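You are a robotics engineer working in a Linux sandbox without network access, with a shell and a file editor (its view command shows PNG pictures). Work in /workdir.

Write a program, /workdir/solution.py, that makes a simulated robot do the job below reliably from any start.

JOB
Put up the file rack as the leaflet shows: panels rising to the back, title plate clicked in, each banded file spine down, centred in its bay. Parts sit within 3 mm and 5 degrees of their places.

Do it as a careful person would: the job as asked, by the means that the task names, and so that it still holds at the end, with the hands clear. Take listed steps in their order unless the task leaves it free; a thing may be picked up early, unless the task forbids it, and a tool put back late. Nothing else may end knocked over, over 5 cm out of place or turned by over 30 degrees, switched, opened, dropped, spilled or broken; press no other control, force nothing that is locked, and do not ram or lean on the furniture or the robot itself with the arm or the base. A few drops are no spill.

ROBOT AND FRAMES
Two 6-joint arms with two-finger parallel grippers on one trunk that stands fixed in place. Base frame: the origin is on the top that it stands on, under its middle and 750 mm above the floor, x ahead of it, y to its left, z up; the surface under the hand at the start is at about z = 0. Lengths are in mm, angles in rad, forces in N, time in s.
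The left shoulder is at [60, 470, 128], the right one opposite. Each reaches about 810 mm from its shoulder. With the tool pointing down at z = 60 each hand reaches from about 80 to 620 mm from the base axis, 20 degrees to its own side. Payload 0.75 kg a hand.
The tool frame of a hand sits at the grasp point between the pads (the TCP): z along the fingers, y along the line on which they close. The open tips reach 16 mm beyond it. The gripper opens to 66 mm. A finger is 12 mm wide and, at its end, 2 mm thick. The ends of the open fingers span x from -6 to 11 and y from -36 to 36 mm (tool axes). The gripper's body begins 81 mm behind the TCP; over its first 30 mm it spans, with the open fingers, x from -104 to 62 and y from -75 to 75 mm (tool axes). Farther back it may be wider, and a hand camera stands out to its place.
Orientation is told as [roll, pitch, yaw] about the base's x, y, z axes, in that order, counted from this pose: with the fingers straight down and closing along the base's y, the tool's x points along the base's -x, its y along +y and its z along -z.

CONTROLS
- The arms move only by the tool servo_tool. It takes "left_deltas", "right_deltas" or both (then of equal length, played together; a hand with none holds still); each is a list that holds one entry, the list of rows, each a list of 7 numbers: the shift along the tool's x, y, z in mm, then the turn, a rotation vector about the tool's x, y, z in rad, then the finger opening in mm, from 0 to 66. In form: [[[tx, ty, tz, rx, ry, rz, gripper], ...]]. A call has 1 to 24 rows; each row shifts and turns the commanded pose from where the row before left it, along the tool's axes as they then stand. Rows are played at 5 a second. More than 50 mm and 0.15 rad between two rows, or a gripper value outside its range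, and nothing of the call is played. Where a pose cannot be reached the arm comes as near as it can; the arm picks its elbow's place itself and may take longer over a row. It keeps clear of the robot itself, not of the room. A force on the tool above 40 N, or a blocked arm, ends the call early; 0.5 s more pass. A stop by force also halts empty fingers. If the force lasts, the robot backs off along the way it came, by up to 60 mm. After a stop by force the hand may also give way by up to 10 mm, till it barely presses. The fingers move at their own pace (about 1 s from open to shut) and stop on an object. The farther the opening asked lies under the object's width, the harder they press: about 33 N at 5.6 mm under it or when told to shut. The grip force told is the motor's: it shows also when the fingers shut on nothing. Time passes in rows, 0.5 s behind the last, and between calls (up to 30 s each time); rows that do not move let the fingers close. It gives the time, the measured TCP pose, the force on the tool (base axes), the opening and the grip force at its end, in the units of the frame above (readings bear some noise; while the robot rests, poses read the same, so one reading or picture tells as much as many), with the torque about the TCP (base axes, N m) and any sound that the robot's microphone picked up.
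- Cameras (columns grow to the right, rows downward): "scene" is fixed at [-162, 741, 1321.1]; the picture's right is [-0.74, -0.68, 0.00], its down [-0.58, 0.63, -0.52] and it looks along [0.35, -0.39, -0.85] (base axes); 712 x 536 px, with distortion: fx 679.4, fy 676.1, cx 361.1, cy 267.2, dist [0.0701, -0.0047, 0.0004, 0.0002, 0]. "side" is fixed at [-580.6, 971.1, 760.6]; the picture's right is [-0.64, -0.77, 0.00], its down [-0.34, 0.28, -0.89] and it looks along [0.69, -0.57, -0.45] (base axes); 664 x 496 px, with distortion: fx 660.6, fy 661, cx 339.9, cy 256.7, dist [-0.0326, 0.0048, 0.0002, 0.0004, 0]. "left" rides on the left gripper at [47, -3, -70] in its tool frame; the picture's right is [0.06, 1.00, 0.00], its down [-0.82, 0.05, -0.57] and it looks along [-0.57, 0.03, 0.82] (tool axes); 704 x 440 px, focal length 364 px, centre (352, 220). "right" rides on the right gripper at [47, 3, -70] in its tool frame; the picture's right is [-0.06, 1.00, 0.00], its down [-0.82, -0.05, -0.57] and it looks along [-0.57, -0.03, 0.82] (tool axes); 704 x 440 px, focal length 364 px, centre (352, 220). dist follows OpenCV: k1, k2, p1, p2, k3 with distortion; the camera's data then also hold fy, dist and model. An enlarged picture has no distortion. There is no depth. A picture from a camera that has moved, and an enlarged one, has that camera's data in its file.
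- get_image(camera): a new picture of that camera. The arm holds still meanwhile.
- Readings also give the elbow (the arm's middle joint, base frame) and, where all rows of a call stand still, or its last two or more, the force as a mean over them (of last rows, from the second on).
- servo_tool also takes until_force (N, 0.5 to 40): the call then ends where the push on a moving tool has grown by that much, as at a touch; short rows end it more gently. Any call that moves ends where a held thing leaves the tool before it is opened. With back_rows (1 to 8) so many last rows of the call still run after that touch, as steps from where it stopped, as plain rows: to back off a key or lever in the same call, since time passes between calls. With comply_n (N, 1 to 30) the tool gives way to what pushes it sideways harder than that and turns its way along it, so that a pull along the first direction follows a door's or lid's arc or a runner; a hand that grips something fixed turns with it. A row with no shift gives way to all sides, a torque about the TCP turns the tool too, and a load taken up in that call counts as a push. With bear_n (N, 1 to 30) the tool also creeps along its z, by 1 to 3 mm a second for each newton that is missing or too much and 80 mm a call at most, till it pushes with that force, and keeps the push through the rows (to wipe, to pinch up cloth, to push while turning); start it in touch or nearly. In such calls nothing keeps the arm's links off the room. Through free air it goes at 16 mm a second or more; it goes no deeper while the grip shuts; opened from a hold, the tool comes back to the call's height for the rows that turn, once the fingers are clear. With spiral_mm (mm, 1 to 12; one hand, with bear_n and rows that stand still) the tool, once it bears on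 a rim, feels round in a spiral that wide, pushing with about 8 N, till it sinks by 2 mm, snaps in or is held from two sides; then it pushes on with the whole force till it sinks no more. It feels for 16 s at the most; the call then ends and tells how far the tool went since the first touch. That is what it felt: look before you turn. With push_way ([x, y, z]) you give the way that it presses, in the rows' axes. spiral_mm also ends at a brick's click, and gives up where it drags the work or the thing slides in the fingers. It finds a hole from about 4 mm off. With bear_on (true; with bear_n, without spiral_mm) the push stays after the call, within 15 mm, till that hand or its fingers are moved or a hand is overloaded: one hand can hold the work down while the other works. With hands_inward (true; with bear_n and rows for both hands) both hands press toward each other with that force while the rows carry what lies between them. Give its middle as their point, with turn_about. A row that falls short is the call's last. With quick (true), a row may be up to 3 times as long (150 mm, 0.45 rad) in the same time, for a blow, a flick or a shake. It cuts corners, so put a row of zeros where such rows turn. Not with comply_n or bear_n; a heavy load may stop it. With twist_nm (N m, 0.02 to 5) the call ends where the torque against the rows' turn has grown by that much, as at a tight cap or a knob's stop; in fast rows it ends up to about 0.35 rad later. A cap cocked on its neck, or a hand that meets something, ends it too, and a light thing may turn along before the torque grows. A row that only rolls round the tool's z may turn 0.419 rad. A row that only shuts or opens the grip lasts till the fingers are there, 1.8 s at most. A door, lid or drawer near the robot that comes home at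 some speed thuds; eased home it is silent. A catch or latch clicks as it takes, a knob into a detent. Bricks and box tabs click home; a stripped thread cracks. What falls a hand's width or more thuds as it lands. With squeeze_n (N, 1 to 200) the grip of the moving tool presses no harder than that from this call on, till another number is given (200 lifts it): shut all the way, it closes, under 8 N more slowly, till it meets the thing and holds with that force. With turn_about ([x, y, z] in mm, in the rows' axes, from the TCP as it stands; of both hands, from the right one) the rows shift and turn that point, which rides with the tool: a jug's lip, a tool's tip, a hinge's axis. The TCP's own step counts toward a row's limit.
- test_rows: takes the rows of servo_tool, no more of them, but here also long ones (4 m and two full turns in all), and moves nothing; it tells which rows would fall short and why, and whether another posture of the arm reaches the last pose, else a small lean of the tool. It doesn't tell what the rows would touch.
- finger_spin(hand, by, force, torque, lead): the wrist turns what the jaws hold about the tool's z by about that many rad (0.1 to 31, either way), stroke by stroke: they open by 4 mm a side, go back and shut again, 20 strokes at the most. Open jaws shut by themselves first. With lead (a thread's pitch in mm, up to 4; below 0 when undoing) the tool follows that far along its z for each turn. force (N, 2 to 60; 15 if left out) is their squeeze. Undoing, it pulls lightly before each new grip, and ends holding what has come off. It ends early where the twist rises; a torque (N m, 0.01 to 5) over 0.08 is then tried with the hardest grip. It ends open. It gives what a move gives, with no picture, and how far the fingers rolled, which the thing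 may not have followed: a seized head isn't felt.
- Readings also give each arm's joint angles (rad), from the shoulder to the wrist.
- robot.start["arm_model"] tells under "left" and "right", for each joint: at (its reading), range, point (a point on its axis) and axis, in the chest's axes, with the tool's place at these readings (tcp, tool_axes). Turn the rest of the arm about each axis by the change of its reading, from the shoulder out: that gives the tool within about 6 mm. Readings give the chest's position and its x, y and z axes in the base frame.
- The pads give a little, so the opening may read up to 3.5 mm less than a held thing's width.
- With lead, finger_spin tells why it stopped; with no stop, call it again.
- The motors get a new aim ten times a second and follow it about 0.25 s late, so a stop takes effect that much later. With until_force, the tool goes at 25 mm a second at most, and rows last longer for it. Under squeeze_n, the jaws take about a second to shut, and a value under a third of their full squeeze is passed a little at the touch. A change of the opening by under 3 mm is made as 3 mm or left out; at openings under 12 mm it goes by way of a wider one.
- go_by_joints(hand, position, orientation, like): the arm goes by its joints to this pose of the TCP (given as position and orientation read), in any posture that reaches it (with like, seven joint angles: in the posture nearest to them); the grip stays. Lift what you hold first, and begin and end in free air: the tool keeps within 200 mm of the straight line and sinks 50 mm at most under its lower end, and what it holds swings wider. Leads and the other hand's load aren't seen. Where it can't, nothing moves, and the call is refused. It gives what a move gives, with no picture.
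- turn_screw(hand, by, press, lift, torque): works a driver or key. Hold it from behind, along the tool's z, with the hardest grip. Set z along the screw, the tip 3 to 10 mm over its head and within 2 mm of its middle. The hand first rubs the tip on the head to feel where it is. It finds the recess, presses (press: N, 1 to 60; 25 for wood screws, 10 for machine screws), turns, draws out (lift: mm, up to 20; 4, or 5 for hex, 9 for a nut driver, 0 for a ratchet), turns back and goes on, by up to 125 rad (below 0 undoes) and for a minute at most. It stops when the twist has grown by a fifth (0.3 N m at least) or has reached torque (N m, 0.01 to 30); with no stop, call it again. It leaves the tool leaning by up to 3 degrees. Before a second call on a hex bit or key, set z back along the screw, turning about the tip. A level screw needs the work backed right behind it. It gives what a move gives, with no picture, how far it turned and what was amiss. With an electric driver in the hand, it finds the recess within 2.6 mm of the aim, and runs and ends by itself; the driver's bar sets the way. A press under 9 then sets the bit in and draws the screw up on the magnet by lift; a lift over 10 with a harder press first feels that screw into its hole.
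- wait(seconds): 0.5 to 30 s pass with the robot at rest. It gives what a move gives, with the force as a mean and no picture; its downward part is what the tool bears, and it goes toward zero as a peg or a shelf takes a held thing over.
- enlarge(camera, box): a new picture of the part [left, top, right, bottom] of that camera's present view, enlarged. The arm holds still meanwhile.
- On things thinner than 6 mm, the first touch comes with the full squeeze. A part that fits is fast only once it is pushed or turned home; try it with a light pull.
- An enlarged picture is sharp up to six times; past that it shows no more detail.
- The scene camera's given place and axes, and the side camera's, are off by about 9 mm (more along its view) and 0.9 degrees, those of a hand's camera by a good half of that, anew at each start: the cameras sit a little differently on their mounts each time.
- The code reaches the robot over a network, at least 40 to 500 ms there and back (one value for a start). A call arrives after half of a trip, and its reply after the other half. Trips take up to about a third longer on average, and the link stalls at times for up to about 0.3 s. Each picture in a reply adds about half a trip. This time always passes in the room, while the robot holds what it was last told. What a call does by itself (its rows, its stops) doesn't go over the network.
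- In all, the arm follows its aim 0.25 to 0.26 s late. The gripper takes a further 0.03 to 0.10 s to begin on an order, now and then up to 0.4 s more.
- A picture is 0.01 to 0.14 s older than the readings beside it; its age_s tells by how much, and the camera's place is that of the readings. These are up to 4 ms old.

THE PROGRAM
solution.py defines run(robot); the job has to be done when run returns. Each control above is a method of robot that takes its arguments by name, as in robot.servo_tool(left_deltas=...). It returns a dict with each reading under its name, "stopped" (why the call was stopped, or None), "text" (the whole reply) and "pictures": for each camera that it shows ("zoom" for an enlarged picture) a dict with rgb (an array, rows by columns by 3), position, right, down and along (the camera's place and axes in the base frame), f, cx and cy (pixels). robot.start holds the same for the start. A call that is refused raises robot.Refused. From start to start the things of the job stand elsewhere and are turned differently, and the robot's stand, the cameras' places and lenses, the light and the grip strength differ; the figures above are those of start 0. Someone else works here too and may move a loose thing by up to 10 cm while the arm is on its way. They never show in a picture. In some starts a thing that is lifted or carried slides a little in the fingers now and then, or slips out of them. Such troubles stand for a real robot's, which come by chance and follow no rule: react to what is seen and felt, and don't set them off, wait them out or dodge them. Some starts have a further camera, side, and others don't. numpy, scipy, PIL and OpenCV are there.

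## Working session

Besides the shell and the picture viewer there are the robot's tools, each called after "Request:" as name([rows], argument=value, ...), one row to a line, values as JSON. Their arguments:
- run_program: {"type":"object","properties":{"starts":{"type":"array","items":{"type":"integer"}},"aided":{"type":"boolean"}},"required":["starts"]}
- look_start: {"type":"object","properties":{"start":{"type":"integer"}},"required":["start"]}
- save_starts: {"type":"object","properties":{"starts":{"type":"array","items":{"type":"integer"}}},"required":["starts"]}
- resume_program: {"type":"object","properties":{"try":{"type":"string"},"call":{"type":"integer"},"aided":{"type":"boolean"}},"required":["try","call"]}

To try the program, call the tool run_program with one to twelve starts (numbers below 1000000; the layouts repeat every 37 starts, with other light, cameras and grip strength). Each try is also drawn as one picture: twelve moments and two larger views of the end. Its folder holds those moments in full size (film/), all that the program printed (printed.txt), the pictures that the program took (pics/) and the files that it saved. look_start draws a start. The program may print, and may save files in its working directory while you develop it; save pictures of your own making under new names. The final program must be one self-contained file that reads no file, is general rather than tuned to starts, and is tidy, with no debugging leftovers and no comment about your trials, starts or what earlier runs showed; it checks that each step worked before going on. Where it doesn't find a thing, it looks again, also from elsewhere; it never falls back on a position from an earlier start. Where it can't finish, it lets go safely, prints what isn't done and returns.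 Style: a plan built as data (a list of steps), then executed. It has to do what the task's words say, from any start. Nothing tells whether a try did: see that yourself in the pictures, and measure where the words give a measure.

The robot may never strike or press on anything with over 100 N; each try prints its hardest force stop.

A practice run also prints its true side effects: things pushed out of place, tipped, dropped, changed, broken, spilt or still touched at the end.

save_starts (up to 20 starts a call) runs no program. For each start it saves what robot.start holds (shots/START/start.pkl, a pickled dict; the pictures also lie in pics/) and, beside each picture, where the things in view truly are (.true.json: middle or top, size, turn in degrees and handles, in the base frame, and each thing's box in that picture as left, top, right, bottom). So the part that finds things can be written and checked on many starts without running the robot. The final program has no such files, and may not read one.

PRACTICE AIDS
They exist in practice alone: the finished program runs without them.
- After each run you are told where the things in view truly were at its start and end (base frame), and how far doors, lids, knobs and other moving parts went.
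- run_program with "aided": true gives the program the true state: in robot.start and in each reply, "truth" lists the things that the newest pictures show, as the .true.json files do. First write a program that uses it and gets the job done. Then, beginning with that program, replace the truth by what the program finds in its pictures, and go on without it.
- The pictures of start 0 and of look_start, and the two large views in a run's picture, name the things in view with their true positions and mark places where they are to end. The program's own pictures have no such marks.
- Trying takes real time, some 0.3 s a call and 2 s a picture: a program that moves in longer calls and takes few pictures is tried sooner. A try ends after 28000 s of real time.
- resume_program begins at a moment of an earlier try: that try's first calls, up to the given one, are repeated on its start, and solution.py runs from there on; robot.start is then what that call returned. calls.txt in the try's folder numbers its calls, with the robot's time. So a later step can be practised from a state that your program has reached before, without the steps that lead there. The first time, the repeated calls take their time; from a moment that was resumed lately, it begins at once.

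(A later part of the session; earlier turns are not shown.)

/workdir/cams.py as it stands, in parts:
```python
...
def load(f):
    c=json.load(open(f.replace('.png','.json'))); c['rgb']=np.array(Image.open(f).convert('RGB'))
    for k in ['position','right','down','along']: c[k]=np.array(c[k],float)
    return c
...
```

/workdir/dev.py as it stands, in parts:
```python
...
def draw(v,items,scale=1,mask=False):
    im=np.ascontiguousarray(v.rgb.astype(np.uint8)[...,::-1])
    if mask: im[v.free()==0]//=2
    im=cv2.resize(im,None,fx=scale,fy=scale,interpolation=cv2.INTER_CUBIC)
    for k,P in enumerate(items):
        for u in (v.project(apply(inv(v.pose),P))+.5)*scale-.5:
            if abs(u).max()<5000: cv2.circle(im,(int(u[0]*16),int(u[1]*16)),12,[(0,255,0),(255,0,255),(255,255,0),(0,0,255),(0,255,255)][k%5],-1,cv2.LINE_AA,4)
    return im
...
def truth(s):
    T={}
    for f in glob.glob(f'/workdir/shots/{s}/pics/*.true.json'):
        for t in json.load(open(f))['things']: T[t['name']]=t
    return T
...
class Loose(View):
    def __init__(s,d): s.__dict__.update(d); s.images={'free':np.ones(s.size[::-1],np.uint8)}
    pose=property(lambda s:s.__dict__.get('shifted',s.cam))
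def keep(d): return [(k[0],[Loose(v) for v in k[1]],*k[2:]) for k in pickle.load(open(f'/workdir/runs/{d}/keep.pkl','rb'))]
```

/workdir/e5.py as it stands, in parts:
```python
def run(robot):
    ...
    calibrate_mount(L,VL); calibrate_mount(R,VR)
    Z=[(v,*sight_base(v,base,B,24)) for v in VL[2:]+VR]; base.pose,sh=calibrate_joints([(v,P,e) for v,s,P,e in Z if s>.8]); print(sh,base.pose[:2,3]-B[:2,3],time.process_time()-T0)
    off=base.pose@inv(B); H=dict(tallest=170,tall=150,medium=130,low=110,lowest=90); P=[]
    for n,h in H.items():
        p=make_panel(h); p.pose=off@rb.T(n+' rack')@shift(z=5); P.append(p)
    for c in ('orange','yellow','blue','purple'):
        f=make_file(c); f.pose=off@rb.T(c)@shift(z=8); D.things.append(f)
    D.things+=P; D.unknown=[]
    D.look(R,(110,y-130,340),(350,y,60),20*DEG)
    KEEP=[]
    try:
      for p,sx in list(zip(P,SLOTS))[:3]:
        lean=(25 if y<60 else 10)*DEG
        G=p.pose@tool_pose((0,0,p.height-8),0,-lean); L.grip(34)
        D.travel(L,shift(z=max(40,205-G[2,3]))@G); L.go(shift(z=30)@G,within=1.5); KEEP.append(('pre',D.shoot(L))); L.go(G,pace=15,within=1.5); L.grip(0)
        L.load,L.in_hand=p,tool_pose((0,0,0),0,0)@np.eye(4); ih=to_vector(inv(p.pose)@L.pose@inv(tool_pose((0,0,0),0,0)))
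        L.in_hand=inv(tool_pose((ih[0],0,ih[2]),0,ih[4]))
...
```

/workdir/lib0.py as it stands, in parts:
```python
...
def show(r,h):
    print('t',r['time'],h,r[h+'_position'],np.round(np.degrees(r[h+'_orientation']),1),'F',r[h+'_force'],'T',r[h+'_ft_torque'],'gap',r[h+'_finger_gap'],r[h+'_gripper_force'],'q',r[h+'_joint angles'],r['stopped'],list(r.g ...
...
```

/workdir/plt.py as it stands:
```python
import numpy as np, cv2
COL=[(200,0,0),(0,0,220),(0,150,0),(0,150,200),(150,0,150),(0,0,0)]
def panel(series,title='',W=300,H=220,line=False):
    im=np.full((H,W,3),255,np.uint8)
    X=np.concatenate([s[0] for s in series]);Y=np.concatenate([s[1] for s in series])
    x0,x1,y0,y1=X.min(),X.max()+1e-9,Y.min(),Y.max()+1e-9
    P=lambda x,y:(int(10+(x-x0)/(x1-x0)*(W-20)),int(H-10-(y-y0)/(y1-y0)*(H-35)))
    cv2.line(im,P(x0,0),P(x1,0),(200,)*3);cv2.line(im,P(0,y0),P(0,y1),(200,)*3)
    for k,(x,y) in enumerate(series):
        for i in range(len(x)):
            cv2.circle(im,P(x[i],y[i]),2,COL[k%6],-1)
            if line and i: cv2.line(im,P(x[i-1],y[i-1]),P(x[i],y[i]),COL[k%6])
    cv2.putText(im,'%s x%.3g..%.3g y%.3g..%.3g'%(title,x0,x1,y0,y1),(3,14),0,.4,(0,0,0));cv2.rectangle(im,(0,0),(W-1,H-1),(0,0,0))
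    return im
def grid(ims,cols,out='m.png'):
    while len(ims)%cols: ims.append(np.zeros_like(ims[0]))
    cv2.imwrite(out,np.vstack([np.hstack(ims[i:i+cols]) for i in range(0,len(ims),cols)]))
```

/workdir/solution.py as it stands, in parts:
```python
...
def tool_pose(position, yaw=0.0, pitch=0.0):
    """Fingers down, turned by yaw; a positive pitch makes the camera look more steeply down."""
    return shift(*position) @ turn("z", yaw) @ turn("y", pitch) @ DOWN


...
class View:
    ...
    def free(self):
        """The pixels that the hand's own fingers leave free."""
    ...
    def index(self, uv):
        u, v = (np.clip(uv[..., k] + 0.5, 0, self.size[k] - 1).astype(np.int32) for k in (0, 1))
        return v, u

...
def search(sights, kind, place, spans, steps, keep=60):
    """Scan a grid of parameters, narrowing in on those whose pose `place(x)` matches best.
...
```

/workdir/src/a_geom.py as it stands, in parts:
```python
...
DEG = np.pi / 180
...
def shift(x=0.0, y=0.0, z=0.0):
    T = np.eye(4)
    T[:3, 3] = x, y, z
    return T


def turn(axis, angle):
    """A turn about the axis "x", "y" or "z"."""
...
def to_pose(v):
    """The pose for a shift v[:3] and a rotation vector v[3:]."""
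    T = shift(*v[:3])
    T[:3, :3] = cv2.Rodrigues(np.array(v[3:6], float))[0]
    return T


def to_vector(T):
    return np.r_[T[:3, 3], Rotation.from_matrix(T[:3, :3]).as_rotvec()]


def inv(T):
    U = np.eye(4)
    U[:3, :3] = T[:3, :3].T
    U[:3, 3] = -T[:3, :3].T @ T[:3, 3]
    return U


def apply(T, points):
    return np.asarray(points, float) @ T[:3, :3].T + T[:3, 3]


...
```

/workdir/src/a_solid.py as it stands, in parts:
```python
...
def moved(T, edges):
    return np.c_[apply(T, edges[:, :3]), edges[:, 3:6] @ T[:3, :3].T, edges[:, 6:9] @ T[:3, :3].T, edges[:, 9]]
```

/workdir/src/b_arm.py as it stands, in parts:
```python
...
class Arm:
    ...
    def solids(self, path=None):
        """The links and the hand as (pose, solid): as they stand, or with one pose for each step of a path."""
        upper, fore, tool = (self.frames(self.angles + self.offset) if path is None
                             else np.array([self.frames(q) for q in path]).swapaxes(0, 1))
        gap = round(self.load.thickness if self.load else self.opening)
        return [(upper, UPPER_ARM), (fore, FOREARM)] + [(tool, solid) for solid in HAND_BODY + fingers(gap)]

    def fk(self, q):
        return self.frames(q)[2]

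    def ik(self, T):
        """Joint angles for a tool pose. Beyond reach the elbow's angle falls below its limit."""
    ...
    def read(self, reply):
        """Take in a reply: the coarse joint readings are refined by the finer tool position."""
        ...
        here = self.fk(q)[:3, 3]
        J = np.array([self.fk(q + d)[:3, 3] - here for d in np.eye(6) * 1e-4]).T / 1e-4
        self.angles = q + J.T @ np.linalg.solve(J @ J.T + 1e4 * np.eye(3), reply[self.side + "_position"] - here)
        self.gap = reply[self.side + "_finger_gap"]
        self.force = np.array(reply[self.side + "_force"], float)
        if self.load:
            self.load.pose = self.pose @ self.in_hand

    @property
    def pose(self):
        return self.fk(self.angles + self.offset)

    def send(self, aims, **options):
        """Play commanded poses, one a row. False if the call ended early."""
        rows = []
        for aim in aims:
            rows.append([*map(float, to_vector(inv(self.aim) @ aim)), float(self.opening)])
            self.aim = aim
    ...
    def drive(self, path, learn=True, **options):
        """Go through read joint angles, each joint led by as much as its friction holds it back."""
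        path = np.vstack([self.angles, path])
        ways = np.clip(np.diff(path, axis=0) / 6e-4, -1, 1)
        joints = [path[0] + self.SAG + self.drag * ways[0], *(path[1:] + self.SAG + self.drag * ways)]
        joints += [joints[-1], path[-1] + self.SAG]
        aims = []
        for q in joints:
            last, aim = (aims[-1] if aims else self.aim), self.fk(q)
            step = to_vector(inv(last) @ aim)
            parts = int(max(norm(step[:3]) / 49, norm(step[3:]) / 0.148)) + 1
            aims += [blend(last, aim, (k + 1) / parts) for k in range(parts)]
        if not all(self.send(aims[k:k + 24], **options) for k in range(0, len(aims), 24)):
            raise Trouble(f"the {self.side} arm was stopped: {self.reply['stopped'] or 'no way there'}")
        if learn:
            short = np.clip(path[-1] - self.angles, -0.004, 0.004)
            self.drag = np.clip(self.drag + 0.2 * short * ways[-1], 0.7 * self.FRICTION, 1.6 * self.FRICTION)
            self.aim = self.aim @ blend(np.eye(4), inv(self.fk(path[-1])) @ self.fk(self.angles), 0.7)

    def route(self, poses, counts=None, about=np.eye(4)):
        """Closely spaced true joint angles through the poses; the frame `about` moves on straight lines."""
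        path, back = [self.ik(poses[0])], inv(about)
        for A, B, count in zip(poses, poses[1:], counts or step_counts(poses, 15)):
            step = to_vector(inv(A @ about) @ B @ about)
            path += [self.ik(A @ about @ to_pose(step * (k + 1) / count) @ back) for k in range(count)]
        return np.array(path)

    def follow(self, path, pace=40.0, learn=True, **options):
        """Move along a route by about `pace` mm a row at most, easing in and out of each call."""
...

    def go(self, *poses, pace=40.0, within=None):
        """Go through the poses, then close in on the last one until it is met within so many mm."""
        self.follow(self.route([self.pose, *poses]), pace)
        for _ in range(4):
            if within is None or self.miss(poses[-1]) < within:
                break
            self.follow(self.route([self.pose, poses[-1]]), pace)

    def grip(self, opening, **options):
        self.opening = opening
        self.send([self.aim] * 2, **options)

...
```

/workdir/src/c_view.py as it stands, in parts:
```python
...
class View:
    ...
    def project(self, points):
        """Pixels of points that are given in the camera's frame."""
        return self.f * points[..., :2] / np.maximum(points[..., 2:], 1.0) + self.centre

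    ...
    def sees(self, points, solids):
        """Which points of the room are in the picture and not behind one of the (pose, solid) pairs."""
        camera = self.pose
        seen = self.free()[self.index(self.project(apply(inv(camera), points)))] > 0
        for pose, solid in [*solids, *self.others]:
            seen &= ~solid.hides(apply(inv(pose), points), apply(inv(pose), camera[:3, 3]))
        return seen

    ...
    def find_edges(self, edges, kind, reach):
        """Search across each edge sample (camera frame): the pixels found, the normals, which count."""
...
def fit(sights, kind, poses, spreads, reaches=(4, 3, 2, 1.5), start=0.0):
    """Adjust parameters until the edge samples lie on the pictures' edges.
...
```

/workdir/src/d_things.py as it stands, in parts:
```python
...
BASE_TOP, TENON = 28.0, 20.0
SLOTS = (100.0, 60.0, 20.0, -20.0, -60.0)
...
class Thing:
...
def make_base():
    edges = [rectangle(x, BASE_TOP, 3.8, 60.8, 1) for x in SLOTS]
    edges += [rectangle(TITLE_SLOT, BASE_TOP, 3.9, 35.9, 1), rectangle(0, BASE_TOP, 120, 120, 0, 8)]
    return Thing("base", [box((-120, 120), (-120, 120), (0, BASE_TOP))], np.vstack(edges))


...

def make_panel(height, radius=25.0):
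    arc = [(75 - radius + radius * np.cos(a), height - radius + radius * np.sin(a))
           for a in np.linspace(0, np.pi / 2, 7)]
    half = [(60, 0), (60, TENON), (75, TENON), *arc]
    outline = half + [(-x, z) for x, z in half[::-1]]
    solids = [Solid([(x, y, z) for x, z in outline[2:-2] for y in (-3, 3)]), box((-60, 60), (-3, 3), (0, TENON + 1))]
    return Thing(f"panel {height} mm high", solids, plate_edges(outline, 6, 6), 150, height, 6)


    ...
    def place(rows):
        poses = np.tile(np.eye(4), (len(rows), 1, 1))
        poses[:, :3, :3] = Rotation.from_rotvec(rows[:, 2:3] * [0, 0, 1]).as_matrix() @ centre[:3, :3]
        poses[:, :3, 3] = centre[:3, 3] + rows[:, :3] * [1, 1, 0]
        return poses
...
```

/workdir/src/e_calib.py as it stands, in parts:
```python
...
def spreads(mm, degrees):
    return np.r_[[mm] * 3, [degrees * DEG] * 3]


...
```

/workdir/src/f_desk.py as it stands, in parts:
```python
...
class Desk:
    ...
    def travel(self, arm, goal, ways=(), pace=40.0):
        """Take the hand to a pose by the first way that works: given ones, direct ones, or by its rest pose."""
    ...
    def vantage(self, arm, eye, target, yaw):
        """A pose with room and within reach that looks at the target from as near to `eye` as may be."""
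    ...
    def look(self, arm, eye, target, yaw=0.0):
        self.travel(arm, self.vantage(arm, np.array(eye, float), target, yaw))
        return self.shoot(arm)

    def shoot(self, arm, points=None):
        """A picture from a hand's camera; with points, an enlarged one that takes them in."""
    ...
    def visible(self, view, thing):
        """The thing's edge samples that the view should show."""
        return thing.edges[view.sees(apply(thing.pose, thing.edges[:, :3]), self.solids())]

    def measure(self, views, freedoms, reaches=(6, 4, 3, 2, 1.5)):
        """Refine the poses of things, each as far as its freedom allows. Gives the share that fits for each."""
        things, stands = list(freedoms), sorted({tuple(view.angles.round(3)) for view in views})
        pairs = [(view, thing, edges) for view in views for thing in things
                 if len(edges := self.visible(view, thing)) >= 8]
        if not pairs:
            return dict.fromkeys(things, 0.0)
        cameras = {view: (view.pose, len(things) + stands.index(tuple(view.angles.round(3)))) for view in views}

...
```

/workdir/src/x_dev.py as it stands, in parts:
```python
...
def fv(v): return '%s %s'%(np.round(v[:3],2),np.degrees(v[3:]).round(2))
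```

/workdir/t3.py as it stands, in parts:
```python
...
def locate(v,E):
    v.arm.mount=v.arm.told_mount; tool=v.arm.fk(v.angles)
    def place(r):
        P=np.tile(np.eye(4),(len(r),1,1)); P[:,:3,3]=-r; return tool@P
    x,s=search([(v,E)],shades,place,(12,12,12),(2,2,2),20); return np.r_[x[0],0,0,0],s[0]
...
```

View /workdir/m.png

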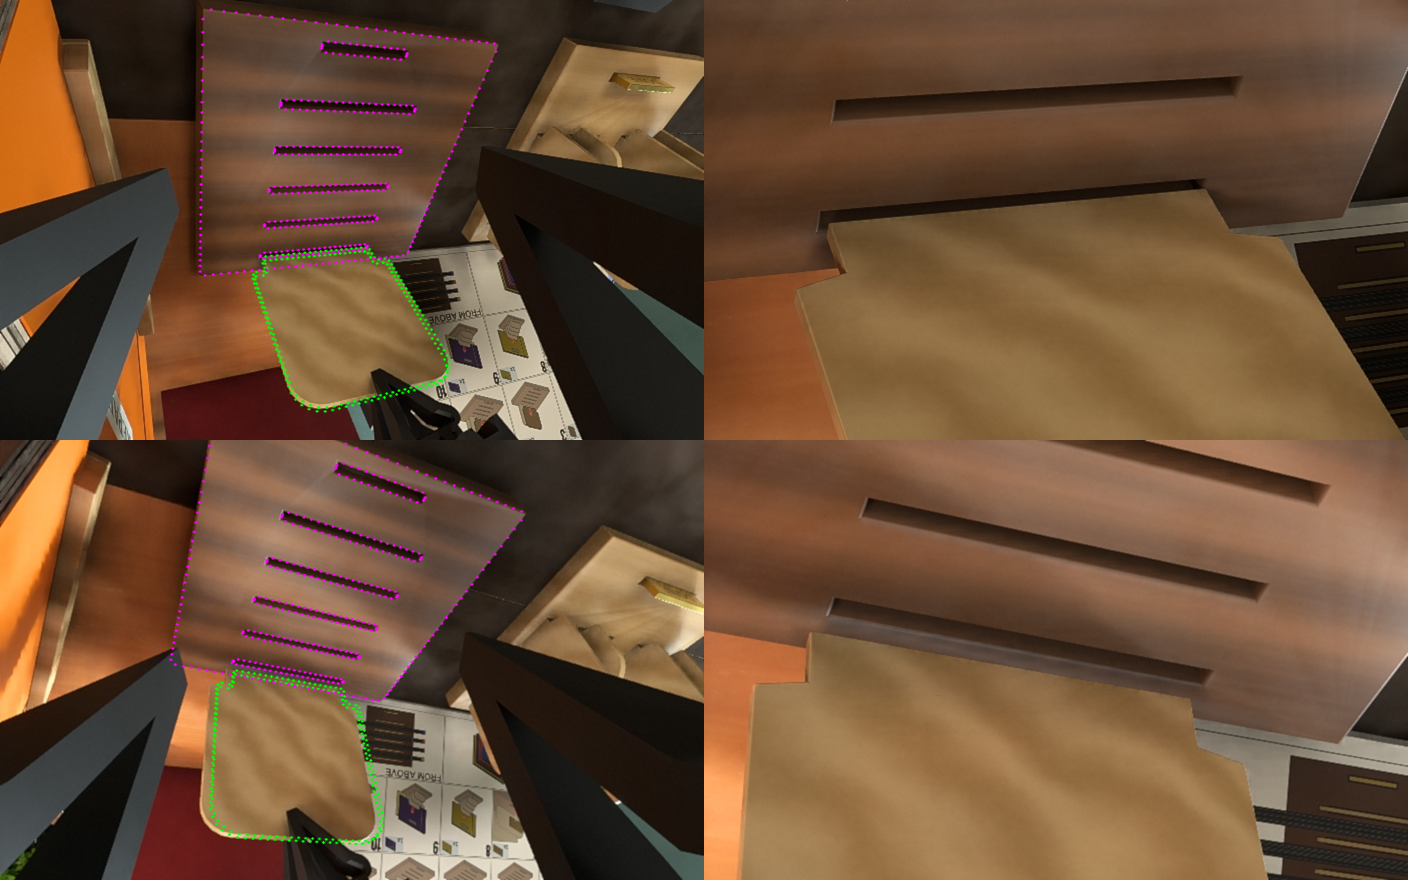

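```bash
cd /workdir && cat > t.py <<'E'
from dev import *
def outline(h,r,tw,td,w=75):
    arc=[(w-r+r*np.cos(a),h-r+r*np.sin(a)) for a in np.linspace(0,np.pi/2,7)]
    half=[(tw,0),(tw,td),(w,td),*arc]; return half+[(-x,z) for x,z in half[::-1]]
def E_(t):
    o=outline(*t); out=[]
    for (x0,z0),(x1,z1),n in zip(o,o[1:]+o[:1],[5,4,14]+[2]*6+[14]+[2]*6+[14,4,5,20]):
        for y in(-3,3):
            a,b=np.array([x0,y,z0]),np.array([x1,y,z1]); out.append(np.c_[a+(b-a)*((np.arange(n)+.5)/n)[:,None],np.tile(np.r_[(b-a)/norm(b-a),z1-z0,np.sign(y),x0-x1,0],(n,1))])
    return np.vstack(out)
ims=[]; base=make_base()
for d,dx in (('013_start20',0),('013_start14',9)):
    K=keep(d); _,V,P,B,h=K[1]; t=np.array([170,30,60,20,75.]); P=P@shift(dx); x=np.zeros(6); p=make_panel(170,30)
    # camera from base only
    eb=[base.edges[v.sees(apply(B,base.edges[:,:3]),[(P,s) for s in p.solids])] for v in V]
    c,sh=fit(list(zip(V,eb)),shades,lambda c:[inv(V[0].pose@to_pose(c))@B]*2,spreads(3,.6),(4,3,2,1.5,1)); C=V[0].pose@to_pose(c); print(fv(c),sh)
    for reach in (10,8,6,4,3,2,2,2):
        E=E_(t); T=inv(C)@P@to_pose(x); F=[]
        for v in V:
            f,n,g=v.find_edges(moved(T,E),shades,reach*v.f/500); g&=v.sees(apply(P@to_pose(x),E[:,:3]),[(P@to_pose(x),s) for s in make_panel(t[0],t[1]).solids] if 0 else [])&(E[:,1]<0); F.append((f,n,g))
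        def res(y): return np.concatenate([(((v.project(apply(inv(C)@P@to_pose(y[:6]),E_(np.r_[170,y[6:9],75])[:,:3]))-f)*n).sum(1)*500/v.f)[g] for v,(f,n,g) in zip(V,F)])
        r=least_squares(res,np.r_[x,t[1:4]],loss='cauchy',f_scale=.2*reach,x_scale=[1,1,1,.01,.01,.01,1,1,1]); x=r.x[:6]; t[1:4]=r.x[6:]
    Q=P@to_pose(x); print(t,np.mean(abs(r.fun)<.5),'moved',fv(x),'in slot frame',fv(to_vector(inv(B@shift(100,0,28)@turn('z',-90*DEG))@Q)))
    for v in V: v.shifted=C
    E=E_(t); ims+=[draw(v,[apply(Q,E[E[:,1]<0,:3]),apply(B,base.edges[:,:3])]) for v in V]
grid(ims,2)
E
python3 t.py
```

```text
[-0.37  0.21  0.06] [0.04 0.04 0.04] [0.99 0.28]
[170.    25.27  59.46  17.92  75.  ] 0.7948717948717948 moved [ 1.26 -1.1   0.98] [0.2  0.71 0.77] in slot frame [ 1.44 -1.7   5.75] [-0.71 -0.04  0.15]
[ 0.16  0.47 -0.03] [ 0.07 -0.02 -0.01] [0.94 0.39]
[170.    25.25  59.56  21.73  75.  ] 0.7134502923976608 moved [-0.62 -2.92  2.79] [-0.94  0.26  0.38] in slot frame [ 8.16  1.24 13.03] [-0.16  0.1   0.74]
```

View /workdir/m.png

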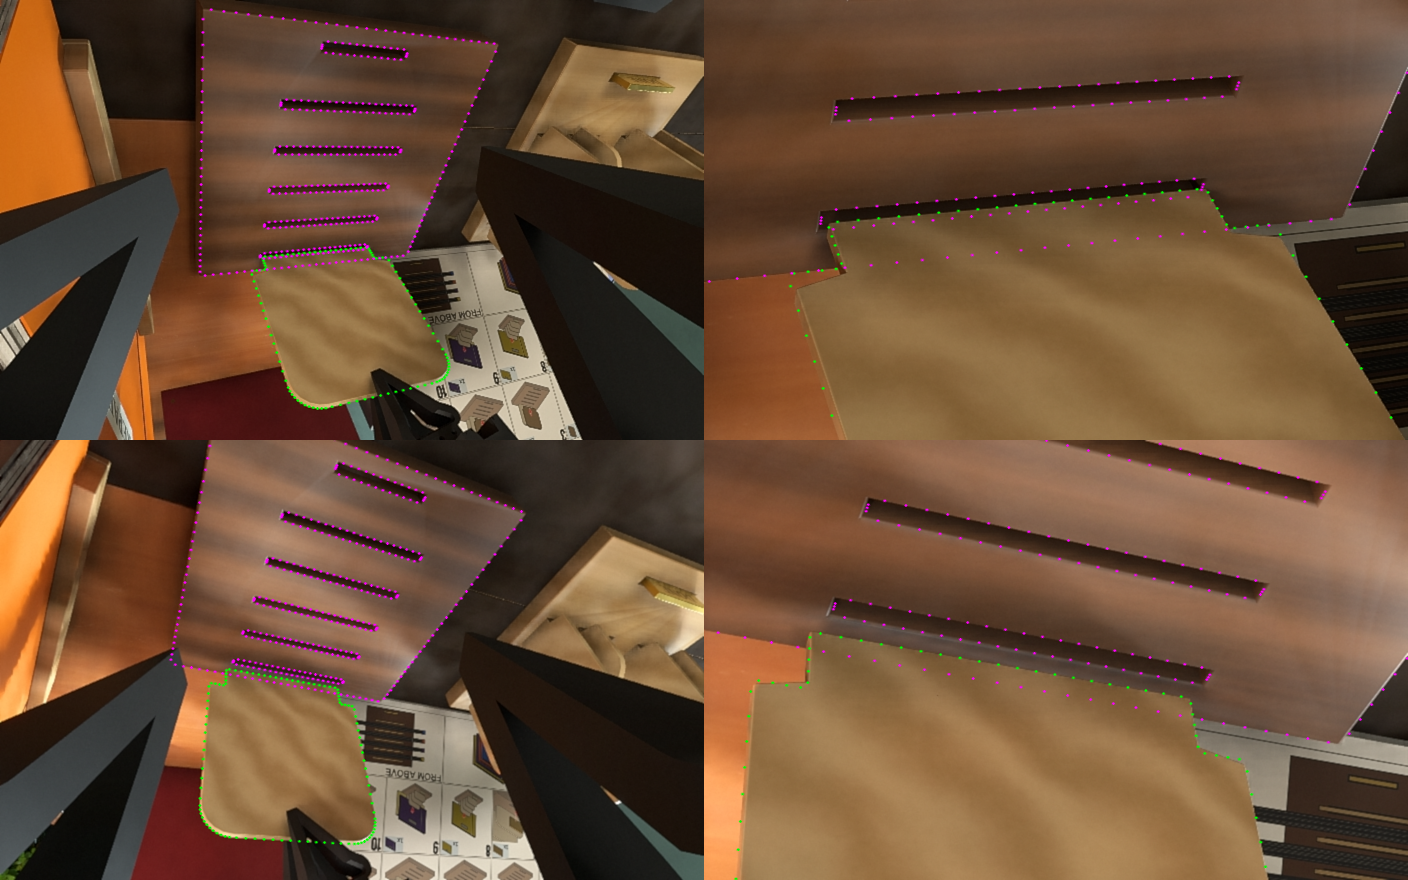

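```bash
cd /workdir && cat > t.py <<'E'
from dev import *
ims=[]
for d,bx in (('013_start20',[(70,70),(440,45)]),('013_start14',[(70,30),(430,180)])):
    v=keep(d)[1][1][1]; print(v.f,v.centre)
    for x,y in bx:
        c=v.rgb[y:y+220,x:x+200]; c=np.clip(255*(c/255)**.7*1.15,0,255).astype(np.uint8)[...,::-1]
        ims.append(cv2.resize(c,None,fx=1.9,fy=1.9,interpolation=cv2.INTER_CUBIC))
grid(ims,4)
E
python3 t.py
```

```text
1601.2 [360.3 272.3]
1480.9 [378. 305.]
```

View /workdir/m.png

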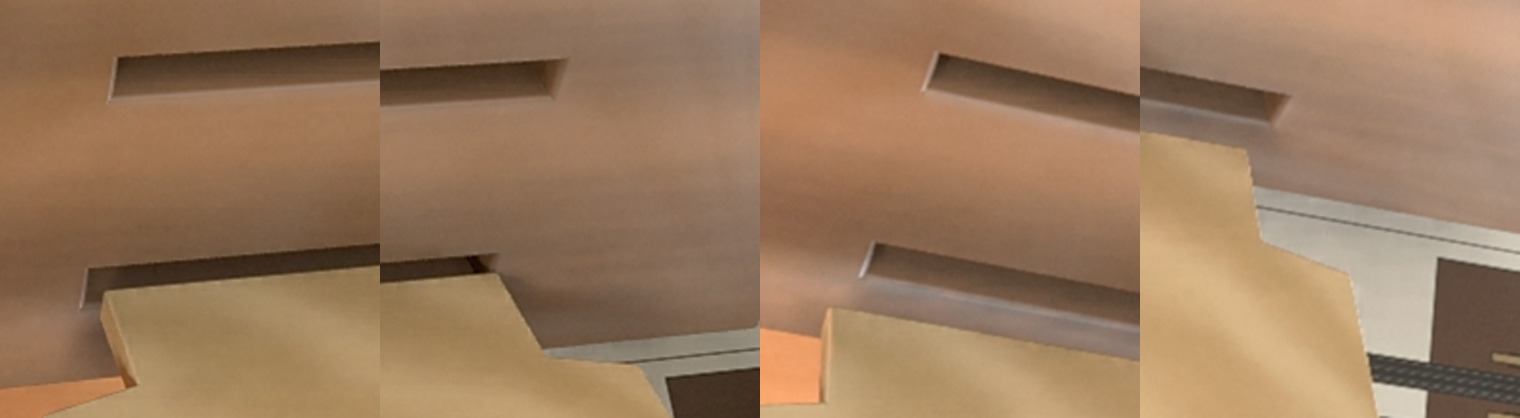

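```bash
cd /workdir && python3 - <<'E'
s=open('src/f_desk.py').read()
s=s.replace('''        """The thing's edge samples that the view should show."""
        return thing.edges[view.sees(apply(thing.pose, thing.edges[:, :3]), self.solids())]
''','''        """The thing's edge samples that the view should show."""
        edges = thing.clear_edges(apply(inv(thing.pose), view.pose[:3, 3]))
        return edges[view.sees(apply(thing.pose, edges[:, :3]), self.solids())]
''')
s=s.replace('''    def measure(self''','''    def locate(self, views, thing, place, spans, steps):
        """Move a thing to the best of the poses `place(rows)`. Gives the score."""
        sights = [(view, edges) for view in views if len(edges := self.visible(view, thing)) >= 8]
        if not sights:
            return 0.0
        found, score = search(sights, shades, place, spans, steps)
        thing.pose = place(found[:1])[0]
        return score[0]

    def measure(self''')
open('src/f_desk.py','w').write(s)
s=open('src/d_things.py').read()
s=s.replace('''    @property
    def corners''','''    def clear_edges(self, eye):
        """The edge samples that stand apart as seen from a point: of a plate's narrow rim, the outer ones."""
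        if not self.thickness:
            return self.edges
        way = eye - self.edges[:, :3]
        way /= norm(way, axis=1, keepdims=True)
        rim = self.edges[:, 6:9] * [1, 0, 1]
        rim, face = (way * rim).sum(1) / norm(rim, axis=1), way[:, 1] * self.edges[:, 7]
        return self.edges[(rim * face <= 0) | ((face > 0) & (rim * self.thickness > 3.5))]

    @property
    def corners''').replace("radius=25.0","radius=30.0")
s+='''

def in_plane(pose, pivot):
    """Poses for rows of (dx, dz, tilt): an upright part shifted in its plane and turned about a point of it."""
    return lambda rows: pose @ np.array([shift(x, 0, z) @ shift(*pivot) @ turn("y", tilt) @ inv(shift(*pivot))
                                         for x, z, tilt in rows])
'''
open('src/d_things.py','w').write(s)
s=open('src/b_arm.py').read()
s=s.replace("    def go(self, *poses, pace=40.0, within=None):","    def go(self, *poses, pace=40.0, within=None, learn=True):").replace("self.follow(self.route([self.pose, *poses]), pace)","self.follow(self.route([self.pose, *poses]), pace, learn)")
s=s.replace('''        if learn:
''','''        DRIVES.append((self.side, path, self.drag.copy(), self.angles.copy(), learn))  # DEV
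        if learn:
''')
open('src/b_arm.py','w').write(s)
s=open('e5.py').read()
s=s[:s.index("    D.look(R,(110")]+'''    KEEP=[]; eye=(110,y-130,340)
    D.look(R,eye,(350,y,60),20*DEG)
    def shots(p,sx): return [D.shoot(R,p.corners),D.shoot(R,base.corners),D.shoot(R,apply(base.pose,corners((sx-45,sx+25),(-80,80),(28,60))))]
    try:
      for p,sx in list(zip(P,SLOTS)):
        lean=(20 if y<60 else 10)*DEG
        G=p.pose@tool_pose((-35,0,p.height-8),0,-lean); L.grip(34)
        D.travel(L,shift(z=max(40,205-G[2,3]))@G); L.go(shift(z=30)@G,within=1.5); L.go(G,pace=15,within=1.5); L.grip(0)
        L.load=p; ih=to_vector(inv(p.pose)@L.pose@inv(tool_pose((0,0,0),0,0)))
        L.in_hand=inv(tool_pose((ih[0],0,ih[2]),0,ih[4]))
        L.go(shift(z=25)@L.pose,pace=10); L.go(shift(z=140)@L.pose,pace=30)
        def slot(): return base.pose@shift(sx,0,BASE_TOP)@turn('z',-90*DEG)
        def seat(z,inset=0,b=0): return slot()@shift(inset-60,0,z)@turn('y',-b*DEG)@shift(60)@inv(L.in_hand)
        def corner(): return apply(inv(slot())@p.pose,(-60,0,0))+[60,0,0]
        D.travel(L,seat(25),[[shift(-30,100,120)@seat(25),shift(-10,30,70)@seat(25)]])
        L.go(seat(8,4,4),pace=10)
        p0=p.pose.copy(); V=shots(p,sx); sc=D.locate(V[:1],p,in_plane(p.pose,(-35,0,p.height)),(12,8,6*DEG),(4,4,2*DEG))
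        FR={base:np.array([5,5,0,0,0,.03]),p:np.array([3,2,3,.01,.03,.015])}
        s=D.measure(V,FR); print(p.height,round(sc,2),np.array(list(s.values())),'dp',fv(to_vector(inv(p0)@p.pose)),corner())
        if p.height in(170,110):
            for e,yaw in (((60,y-60,250),10),((250,y-200,380),60),((150,y-20,420),0)):
                try: D.travel(R,D.vantage(R,np.array(e,float),(370,y,60),yaw*DEG)); V+=shots(p,sx)
                except Trouble as t: print(t)
            s=D.measure(V,FR); print('   multi',np.array(list(s.values())),corner()); KEEP.append(('obs',V,p.pose.copy(),base.pose.copy(),p.height,[(T,S.points) for T,S in L.solids()]))
            D.travel(R,D.vantage(R,np.array(eye,float),(350,y,60),20*DEG))
        for k in range(5):
            for j in range(4):
                L.go(seat(3,4,4),pace=10); c=corner()
                if abs(c[1]-.4)<.7 and c[2]>1: break
            q=L.ik(L.aim); r=dist(apply(p.pose,(-60,0,0))[:2],L.shoulder[:2]); dq=(c[2]+4)/r+L.drag[1]
            def cmd(*ds): L.send([L.fk(q+[a,b,0,0,0,0]) for a,b in ds]); return corner()
            c1=cmd(*[(0,dq*s) for s in (.5,.7,.8,.9,1)]); c2=c1
            if c1[2]>-2.5: c2=cmd(*[(a/r,dq) for a in (1.5,2.5,3.5,4.5,5,1,-.5,-1.5,-2.5,-3.5,-4.5,-5,-1,0)],(0,dq+2/r))
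            print('   ',j,c,c1,c2,L.force)
            if c2[2]<-2.5: break
        else: break
        L.go(seat(-5,-2.5,4),seat(-6,-2.5,2),seat(-11,-1,0),pace=3,learn=False); c=corner(); L.go(seat(-23),pace=5,learn=False); print('    in',c,corner(),L.force)
        L.load=None; L.grip(24); L.go(L.pose@shift(z=-50),pace=15); rb.get_image(camera='scene'); t=rb.truth[list(H)[P.index(p)]+' rack panel']; print('    ',t['centre'],t['tilt'],t['foot_top_z'])
    except Trouble as t: print(t)
    for k in KEEP:
        for v in k[1]: v.cam=v.pose; v.mask=v.free(); v.arm=None; v.images={}; v.maps={}; v.others=[]
    pickle.dump([(k[0],[v.__dict__ for v in k[1]],*k[2:]) for k in KEEP],open('keep.pkl','wb')); pickle.dump(DRIVES,open('drives.pkl','wb'))
'''
open('e5.py','w').write(s)
E
echo "DRIVES=[]" >> src/x_dev.py; sed -i "s/s.images={'free':np.ones(s.size\[::-1\],np.uint8)}/s.images={'free':s.mask}/" dev.py; cat src/[a-x]*.py e5.py > solution.py
```

```text
(no output)
```

Request:
run_program(starts=[20,14], aided=true)

```text
start 20: the program ran to its end; ended at 358 s after 171 calls; force stops 0; side effects: none; picture: runs/014_start20/film.png
truly, at the start (base frame, mm): slotted rack base middle [320.0, 210.0, 14.0], turned -90.0 degrees; lowest rack panel middle [345.0, 486.0, 50.0], turned -90.0 degrees; low rack panel middle [345.0, 618.0, 60.0], turned -90.0 degrees; medium rack panel middle [345.0, 442.0, 70.0], turned -90.0 degrees; tall rack panel middle [345.0, 574.0, 80.0], turned -90.0 degrees; tallest rack panel middle [345.0, 536.0, 90.0], turned -90.0 degrees; blue banded file middle [374.0, -99.0, 126.0], turned -85.0 degrees; orange banded file middle [365.0, 9.0, 126.0], turned -85.0 degrees; purple banded file middle [379.0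, -153.0, 126.0], turned -85.0 degrees; yellow banded file middle [370.0, -45.0, 126.0], turned -85.0 degrees; title plate middle [220.0, 530.0, 25.0], turned -90.0 degrees; dusting cloth middle [333.0, -418.0, 83.0], its own corners [[461.0, -401.0, 75.0], [450.0, -387.0, 80.0], [452.0, -384.0, 86.0], [452.0, -410.0, 91.0]], 27% lying open; black-spined folder cover middle [411.0, -442.0, 63.0], turned to -0.0 degrees (shut 0.0, open 182.0); sky-blue folder cover middle [433.0, -441.0, 71.0], turned to -0.0 degrees (shut 0.0, open 182.0); video adapter box flap middle [319.0, -672.0, 118.0], turned to 0.0 degrees (shut 0.0, open 165.0); sky-blue folder middle [439.0, -428.0, 68.0], turned -98.0 degrees
truly, at the end (base frame, mm): slotted rack base middle [320.0, 210.0, 14.0], turned -90.0 degrees; lowest rack panel middle [260.0, 210.0, 53.0], turned -180.0 degrees; low rack panel middle [300.0, 210.0, 63.0], turned 180.0 degrees; medium rack panel middle [340.0, 210.0, 73.0], turned -180.0 degrees; tall rack panel middle [383.0, 210.0, 83.0], turned -180.0 degrees; tallest rack panel middle [423.0, 210.0, 93.0], turned -180.0 degrees; blue banded file middle [374.0, -99.0, 126.0], turned -85.0 degrees; orange banded file middle [365.0, 9.0, 126.0], turned -85.0 degrees; purple banded file middle [379.0, -153.0, 126.0], turned -85.0 degrees; yellow banded file middle [370.0, -45.0, 126.0], turned -85.0 degrees; title plate middle [220.0, 530.0, 25.0], turned -90.0 degrees; panel holder middle [315.0, 530.0, 10.0], turned -90.0 degrees; folder stand middle [372.0, -72.0, 25.0], turned -85.0 degrees; file rack leaflet middle [554.0, 480.0, 133.0], turned -90.0 degrees; document envelope middle [694.0, 167.0, 186.0], turned -88.0 degrees
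truly, parts that move: black-spined folder cover turns from 0 (shut) to 182 (open) degrees: -0 at the start, -0 to -0 on the way, -0 at the end; sky-blue folder cover turns from 0 (shut) to 182 (open) degrees: -0 at the start, -0 to -0 on the way, -0 at the end; video adapter box flap turns from 0 (shut) to 165 (open) degrees: 0 at the start, 0 to 0 on the way, 0 at the end
[0.99 0.98 0.99 0.99 0.99 0.99 0.99 0.95 0.99 0.98] [5.82 0.24] 8.634371043000002
170 0.56 [0.86 0.92] dp [-1.32  1.26 -7.97] [ 0.17 -0.6   0.08] [ 2.    0.65 -7.81]
   multi [0.89 0.88] [ 1.69  0.42 -6.58]
    0 [ 3.7  -0.03  1.73] [3.48 0.44 1.64] [ 5.05 -0.47  0.91] [-0.3 -0.4  1.5]
    0 [4.86 0.29 1.82] [4.4  0.6  1.93] [ 4.24 -0.19  1.54] [-1.1 -0.3  1.4]
    1 [2.51 0.03 5.56] [ 2.86  0.29 -0.79] [ 3.26 -0.83 -2.58] [-1.3  1.4  1.1]
    in [ 0.55  1.15 -6.63] [  1.62   3.19 -17.06] [-1.   0.9  2. ]
     [423.0, 210.0, 93.0] 3 [8.0, 178.0]
150 0.8 [0.96 0.9 ] dp [-2.5   1.63  1.55] [ 0.1  -0.15  0.15] [0.33 0.92 5.37]
    0 [4.21 0.89 2.8 ] [ 3.05 -0.05 -0.23] [ 2.71 -0.92 -3.79] [-2.4  2.1 -1.1]
    in [-1.73  0.04 -8.35] [  0.97   1.26 -19.42] [ 0.3 -0.4  1.8]
     [383.0, 210.0, 83.0] 3 [8.0, 158.0]
130 0.72 [0.98 0.87] dp [-1.28  1.44  1.79] [ 0.12 -0.21  0.05] [2.87 2.16 6.93]
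    0 [2.42 0.01 1.35] [ 1.7  -0.6  -1.07] [ 1.87 -1.22 -3.82] [-2.4  1.3 -0.1]
    in [-0.71  0.01 -8.73] [  1.26   1.12 -19.16] [1.3 1.8 5. ]
     [340.0, 210.0, 73.0] 0 [8.0, 138.0]
110 0.72 [0.99 0.89] dp [-2.49  1.51  1.9 ] [ 0.09 -0.23  0.15] [2.5  2.32 8.5 ]
   multi [0.94 0.92] [2.36 2.2  8.55]
    1 [4.12 1.03 3.81] [ 2.43 -0.02 -4.23] [ 2.43 -0.02 -4.23] [-2.6  0.6 -0.3]
    in [ -1.54  -0.01 -10.62] [  0.55   0.95 -19.36] [-2.5  3.2  3.2]
     [300.0, 210.0, 63.0] 0 [8.0, 118.0]
90 0.74 [0.97 0.85] dp [-1.63  1.9   1.91] [ 0.2  -0.36  0.14] [1.98 1.64 9.06]
    1 [6.25 1.1  4.7 ] [ 4.59 -0.68 -3.33] [ 4.59 -0.68 -3.33] [-1.2  0.2  2.5]
    in [ -0.51  -0.55 -10.69] [  0.45   1.04 -19.01] [-0.5  1.5  8.3]
     [260.0, 210.0, 53.0] 0 [8.0, 98.0]

start 14: the program ran to its end; ended at 203 s after 104 calls; force stops 0; side effects: rack panel3 is still touched; picture: runs/014_start14/film.png
truly, at the start (base frame, mm): slotted rack base middle [320.0, 10.0, 14.0], turned -90.0 degrees; lowest rack panel middle [345.0, 286.0, 50.0], turned -90.0 degrees; low rack panel middle [345.0, 418.0, 60.0], turned -90.0 degrees; medium rack panel middle [345.0, 242.0, 70.0], turned -90.0 degrees; tall rack panel middle [345.0, 374.0, 80.0], turned -90.0 degrees; tallest rack panel middle [345.0, 336.0, 90.0], turned -90.0 degrees; blue banded file middle [374.0, -328.0, 126.0], turned -101.0 degrees; orange banded file middle [395.0, -222.0, 126.0], turned -101.0 degrees; purple banded file middle [363.0, -381.0, 126.0], turned -101.0 degrees; yellow banded file middle [384.0, -275.0, 126.0], turned -101.0 degrees; title plate middle [220.0, 330.0, 25.0], turned -90.0 degrees; panel holder middle [315.0, 330.0, 10.0], turned -90.0 degrees; file rack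 leaflet middle [554.0, 280.0, 133.0], turned -90.0 degrees; folder stand middle [379.0, -301.0, 25.0], turned -101.0 degrees; document envelope middle [694.0, -34.0, 186.0], turned -88.0 degrees; document envelope middle [718.0, -33.0, 181.0], turned -88.0 degrees
truly, at the end (base frame, mm): slotted rack base middle [320.0, 10.0, 14.0], turned -90.0 degrees; lowest rack panel middle [345.0, 286.0, 50.0], turned -90.0 degrees; low rack panel middle [345.0, 418.0, 60.0], turned -90.0 degrees; medium rack panel middle [345.0, 242.0, 70.0], turned -90.0 degrees; tall rack panel middle [379.0, 9.0, 105.0], turned -180.0 degrees; tallest rack panel middle [420.0, 10.0, 93.0], turned -180.0 degrees; blue banded file middle [374.0, -328.0, 126.0], turned -101.0 degrees; orange banded file middle [395.0, -222.0, 126.0], turned -101.0 degrees; purple banded file middle [363.0, -381.0, 126.0], turned -101.0 degrees; yellow banded file middle [384.0, -275.0, 126.0], turned -101.0 degrees; title plate middle [220.0, 330.0, 25.0], turned -90.0 degrees; file rack leaflet middle [554.0, 280.0, 133.0], turned -90.0 degrees; document envelope middle [694.0, -34.0, 186.0], turned -88.0 degrees; panel holder middle [315.0, 330.0, 10.0], turned -90.0 degrees; document envelope middle [718.0, -33.0, 181.0], turned -88.0 degrees; magazine file middle [734.0, -32.0, 193.0], turned -88.0 degrees
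truly, parts that move: black-spined folder cover turns from 0 (shut) to 182 (open) degrees: -0 at the start, -0 to -0 on the way, -0 at the end; stationery drawer slides from 0 (shut) to 270 (open) mm: 0 at the start, 0 to 0 on the way, 0 at the end
[0.82 0.93 0.96 1.   0.99 0.96 0.99 0.98] [-0.2  -2.06] 7.301869738
170 0.6 [0.91 0.86] dp [ 4.64 -0.96  0.69] [-0.05  1.39 -0.02] [ 7.92 -2.26  0.79]
   multi [0.92 0.88] [ 8.07 -2.    0.86]
    1 [3.51 0.05 2.56] [ 4.18 -0.65  2.7 ] [ 5.04 -0.29  0.84] [ 1.  -0.6  1.7]
    0 [2.35 0.52 4.18] [ 3.02 -0.03  3.22] [ 4.69 -0.9   1.2 ] [-0.4 -0.3  0.5]
    2 [ 3.53 -0.19  3.63] [ 4.64 -0.17 -3.69] [ 4.64 -0.17 -3.69] [-3.9  2.9 -1.3]
    in [-0.37 -0.18 -7.34] [  3.5    0.48 -19.8 ] [-4.1  3.9 -1.7]
     [420.0, 10.0, 93.0] 0 [8.0, 178.0]
150 0.78 [0.92 0.93] dp [ 4.92  0.53 -1.1 ] [ 0.01  0.82 -0.4 ] [ 8.32 -0.29 -0.99]
    1 [2.71 0.83 4.14] [ 3.85 -0.05  2.17] [ 2.63 -1.65 -0.63] [-2.9  2.2 -0.4]
    0 [ 4.88 -0.08  2.26] [ 5.06 -0.27  2.08] [ 5.37 -1.49 -0.72] [-2.2  1.2  0.7]
    0 [3.   0.82 3.26] [ 1.88 -0.53  1.35] [ 2.83 -1.97 -0.01] [-3.7  4.  -2.1]
    2 [6.7  0.53 8.55] [ 6.62 -0.25 -0.73] [ 6.95  0.28 -1.21] [ 0.5 -0.7  2. ]
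    2 [4.99 0.18 6.73] [ 4.68 -0.4   0.25] [ 4.9  -0.39 -2.18] [ 1.2 -1.   3.1]
```

```bash
cd /workdir && cat > t.py <<'E'
from dev import *
for d in ('014_start14',):
    Dr=[x for x in pickle.load(open(f'runs/{d}/drives.pkl','rb')) if x[0]=='left']
    np.set_printoptions(precision=1,formatter={'float':lambda v:'%6.1f'%v})
    for side,path,drag,q,learn in Dr[8:48]:
        print((path[-1]-path[0])[:3]*1e3,'last',(path[-1]-path[-2])[:3]*1e3,'err',(q-path[-1])*1e3,'drag',drag[:3]*1e3,'q %.2f %.2f'%tuple(q[1:3]),int(learn))
E
python3 t.py
```

```text
[-369.6   93.5  417.4] last [ -13.6   12.9   14.5] err [   9.1    6.2   -5.3   -4.2   -2.0    9.9] drag [   1.3   11.2    7.3] q -0.45 2.12 1
[  -9.1   -2.1   35.7] last [  -4.5   -1.0   17.9] err [  -3.2   -0.1    3.8    3.1   -1.5   -3.6] drag [   2.1   10.4    8.1] q -0.45 2.15 1
[   3.2   20.2   82.7] last [   0.4    2.6    9.0] err [  -1.6   -2.5    4.7    1.5   -3.7   -5.6] drag [   1.4   10.4    7.4] q -0.43 2.24 1
[  -0.0  -17.8  -71.4] last [   0.0   -1.3   -6.1] err [  -2.5    5.5   -3.8    2.1    4.3   -0.7] drag [   1.6   10.9    6.6] q -0.45 2.17 1
[   0.0   34.8 -499.3] last [   0.0    6.2  -28.2] err [   2.1    1.3    1.3   -4.1    0.7    7.0] drag [   1.6   11.7    6.0] q -0.41 1.67 1
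[  13.1  325.3 -322.2] last [   0.2   14.5  -16.6] err [  -1.9   -2.9   -0.6    4.9    4.1   -2.2] drag [   1.6   11.4    6.2] q -0.09 1.35 1
[-133.8  632.3 -499.6] last [  -3.5   10.1   12.0] err [   3.2   19.3  -23.9    4.8   12.1    1.2] drag [   1.7   12.0    6.1] q 0.56 0.82 1
[  25.8  -98.7  227.3] last [   1.2   -4.0    9.5] err [  -2.4   19.2   -2.5    2.9    0.2   -3.1] drag [   2.4   11.2    6.9] q 0.48 1.05 1
[  22.6  -54.4   91.0] last [   1.9   -4.5    7.6] err [  -0.8    8.2   -6.4    1.8    1.0   -4.6] drag [   2.9   12.0    7.4] q 0.44 1.13 1
[   0.8   -8.2    6.4] last [   0.4   -4.1    3.2] err [   1.4    0.7    0.2   -1.2    0.9    1.4] drag [   2.9   12.8    8.2] q 0.43 1.14 1
[   0.6   -1.4   -5.4] last [   0.6   -1.4   -5.4] err [   3.2   -2.6    0.3   -0.2    3.1   -0.6] drag [   2.7   12.9    8.1] q 0.43 1.14 1
[   2.5   -1.8   -2.7] last [   1.3   -0.9   -1.4] err [  -1.2   -5.8    3.0   -0.2    1.4    1.4] drag [   2.0   12.4    8.2] q 0.42 1.14 1
[   1.2    5.8   -3.0] last [   1.2    5.8   -3.0] err [  -0.5   -6.1  -13.7   -0.1    2.9   -5.6] drag [   2.3   11.6    8.8] q 0.42 1.12 1
[   0.5    6.1   13.7] last [   0.1    1.5    3.4] err [  -1.0   -5.8    7.3    1.7   -4.3    1.4] drag [   2.4   12.4    8.0] q 0.42 1.15 1
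[ -26.6   45.8  -65.6] last [  -1.0    2.0   -2.8] err [  -0.5   -4.2   -4.6    0.0    4.1   -5.4] drag [   2.4   13.2    7.2] q 0.48 1.08 0
[  -1.0    8.1   38.1] last [  -0.1    0.6    2.3] err [   0.4   -8.1    5.6   -7.7  -10.8    1.4] drag [   2.4   13.2    7.2] q 0.48 1.12 0
[  27.3  -49.4  -74.0] last [   1.7   -2.5   -5.6] err [  -0.9    6.0    0.9   -4.7   -3.7    2.9] drag [   2.4   13.2    7.2] q 0.44 1.04 1
[ 229.3 -966.5 1141.5] last [   9.0  -13.0   10.1] err [  -0.7  -17.1    4.9   -7.4   -5.9   -3.0] drag [   2.6   14.0    7.4] q -0.55 2.18 1
[   0.7   30.8   79.9] last [   0.2    8.8   19.3] err [   6.2   -5.1    1.0   -7.3    0.8    5.3] drag [   2.8   13.2    6.6] q -0.52 2.27 1
[  -6.2   32.2   83.0] last [  -0.7    4.1    8.9] err [  -4.5   -5.6    3.7   -1.2   -0.2   -4.1] drag [   2.5   14.0    6.4] q -0.49 2.35 1
[   4.5    5.6   -3.7] last [   4.5    5.6   -3.7] err [  -0.7    7.2   -3.4    2.7    0.6    0.9] drag [   1.7   14.8    6.0] q -0.48 2.35 1
[  -0.0  -23.8  -69.3] last [   0.0   -1.8   -5.9] err [  -6.0   -3.5    3.0    2.3    0.5   -9.9] drag [   1.9   14.0    6.0] q -0.51 2.28 1
[   0.0   13.1 -480.3] last [   0.0    5.4  -27.8] err [  15.2    0.3    8.0   -7.1   -3.5   13.8] drag [   1.9   13.3    6.6] q -0.50 1.81 1
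[-169.2  299.8 -271.0] last [  -3.2   13.4  -13.9] err [  -2.5    4.3   -6.6    4.2    5.7    0.9] drag [   1.9   13.2    7.4] q -0.19 1.53 1
[-175.6  607.6 -404.2] last [  -3.2   13.6    7.2] err [  -1.2   10.8  -21.4    8.6   14.1   -5.3] drag [   1.4   12.4    6.6] q 0.43 1.10 1
[  27.8  -63.5  173.6] last [   1.5   -3.1    8.7] err [  -2.9   17.8   -0.6    3.9   -2.0   -2.2] drag [   1.3   11.6    7.4] q 0.38 1.28 1
[  15.4  -43.9   61.4] last [   1.7   -4.9    6.8] err [  -0.3    2.0    8.3   -2.7   -7.8    5.2] drag [   1.8   12.4    7.5] q 0.34 1.35 1
[   0.3   -2.0   -8.3] last [   0.1   -1.0   -4.2] err [   1.0    0.6   -5.6    4.0    7.0   -1.8] drag [   1.9   12.8    6.7] q 0.34 1.33 1
[   3.7   -6.7    0.9] last [   1.9   -3.3    0.4] err [  -0.9    1.9   -0.2   -0.8   -2.3    0.2] drag [   1.9   13.0    6.0] q 0.34 1.34 1
[   2.9   -4.0   -6.2] last [   1.5   -2.0   -3.1] err [   3.1   -0.0   -0.9   -0.9    2.2    1.2] drag [   2.0   13.3    6.0] q 0.34 1.34 1
[  -0.6   -3.0   -4.4] last [  -0.3   -1.5   -2.2] err [   1.0   -2.1   12.6   -1.0  -10.2    3.2] drag [   1.4   13.3    6.0] q 0.33 1.35 1
[  -1.0    2.1  -12.6] last [  -0.5    1.1   -6.3] err [  -0.4   -3.3    8.6    2.3    2.1   -6.8] drag [   1.5   12.9    6.8] q 0.33 1.35 1
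[   0.4    3.3   -8.6] last [   0.2    1.6   -4.3] err [  -1.1   -2.9  -12.1   -3.0    7.5    5.2] drag [   1.4   13.5    7.6] q 0.33 1.33 1
[   2.1  -18.3   15.0] last [   0.5   -4.6    3.8] err [  -0.4   10.9   -5.1    0.4   -2.6   -1.8] drag [   1.5   14.1    6.8] q 0.35 1.33 1
[   0.4  -10.9    5.1] last [   0.2   -5.4    2.5] err [  -0.5   -4.9    4.6    0.3   -2.6   -1.8] drag [   1.6   14.9    7.6] q 0.33 1.34 1
[   0.5    4.9   -4.6] last [   0.5    4.9   -4.6] err [  -0.5   -4.9   -3.8   -0.6    2.9    0.2] drag [   1.6   14.1    6.8] q 0.33 1.33 1
```

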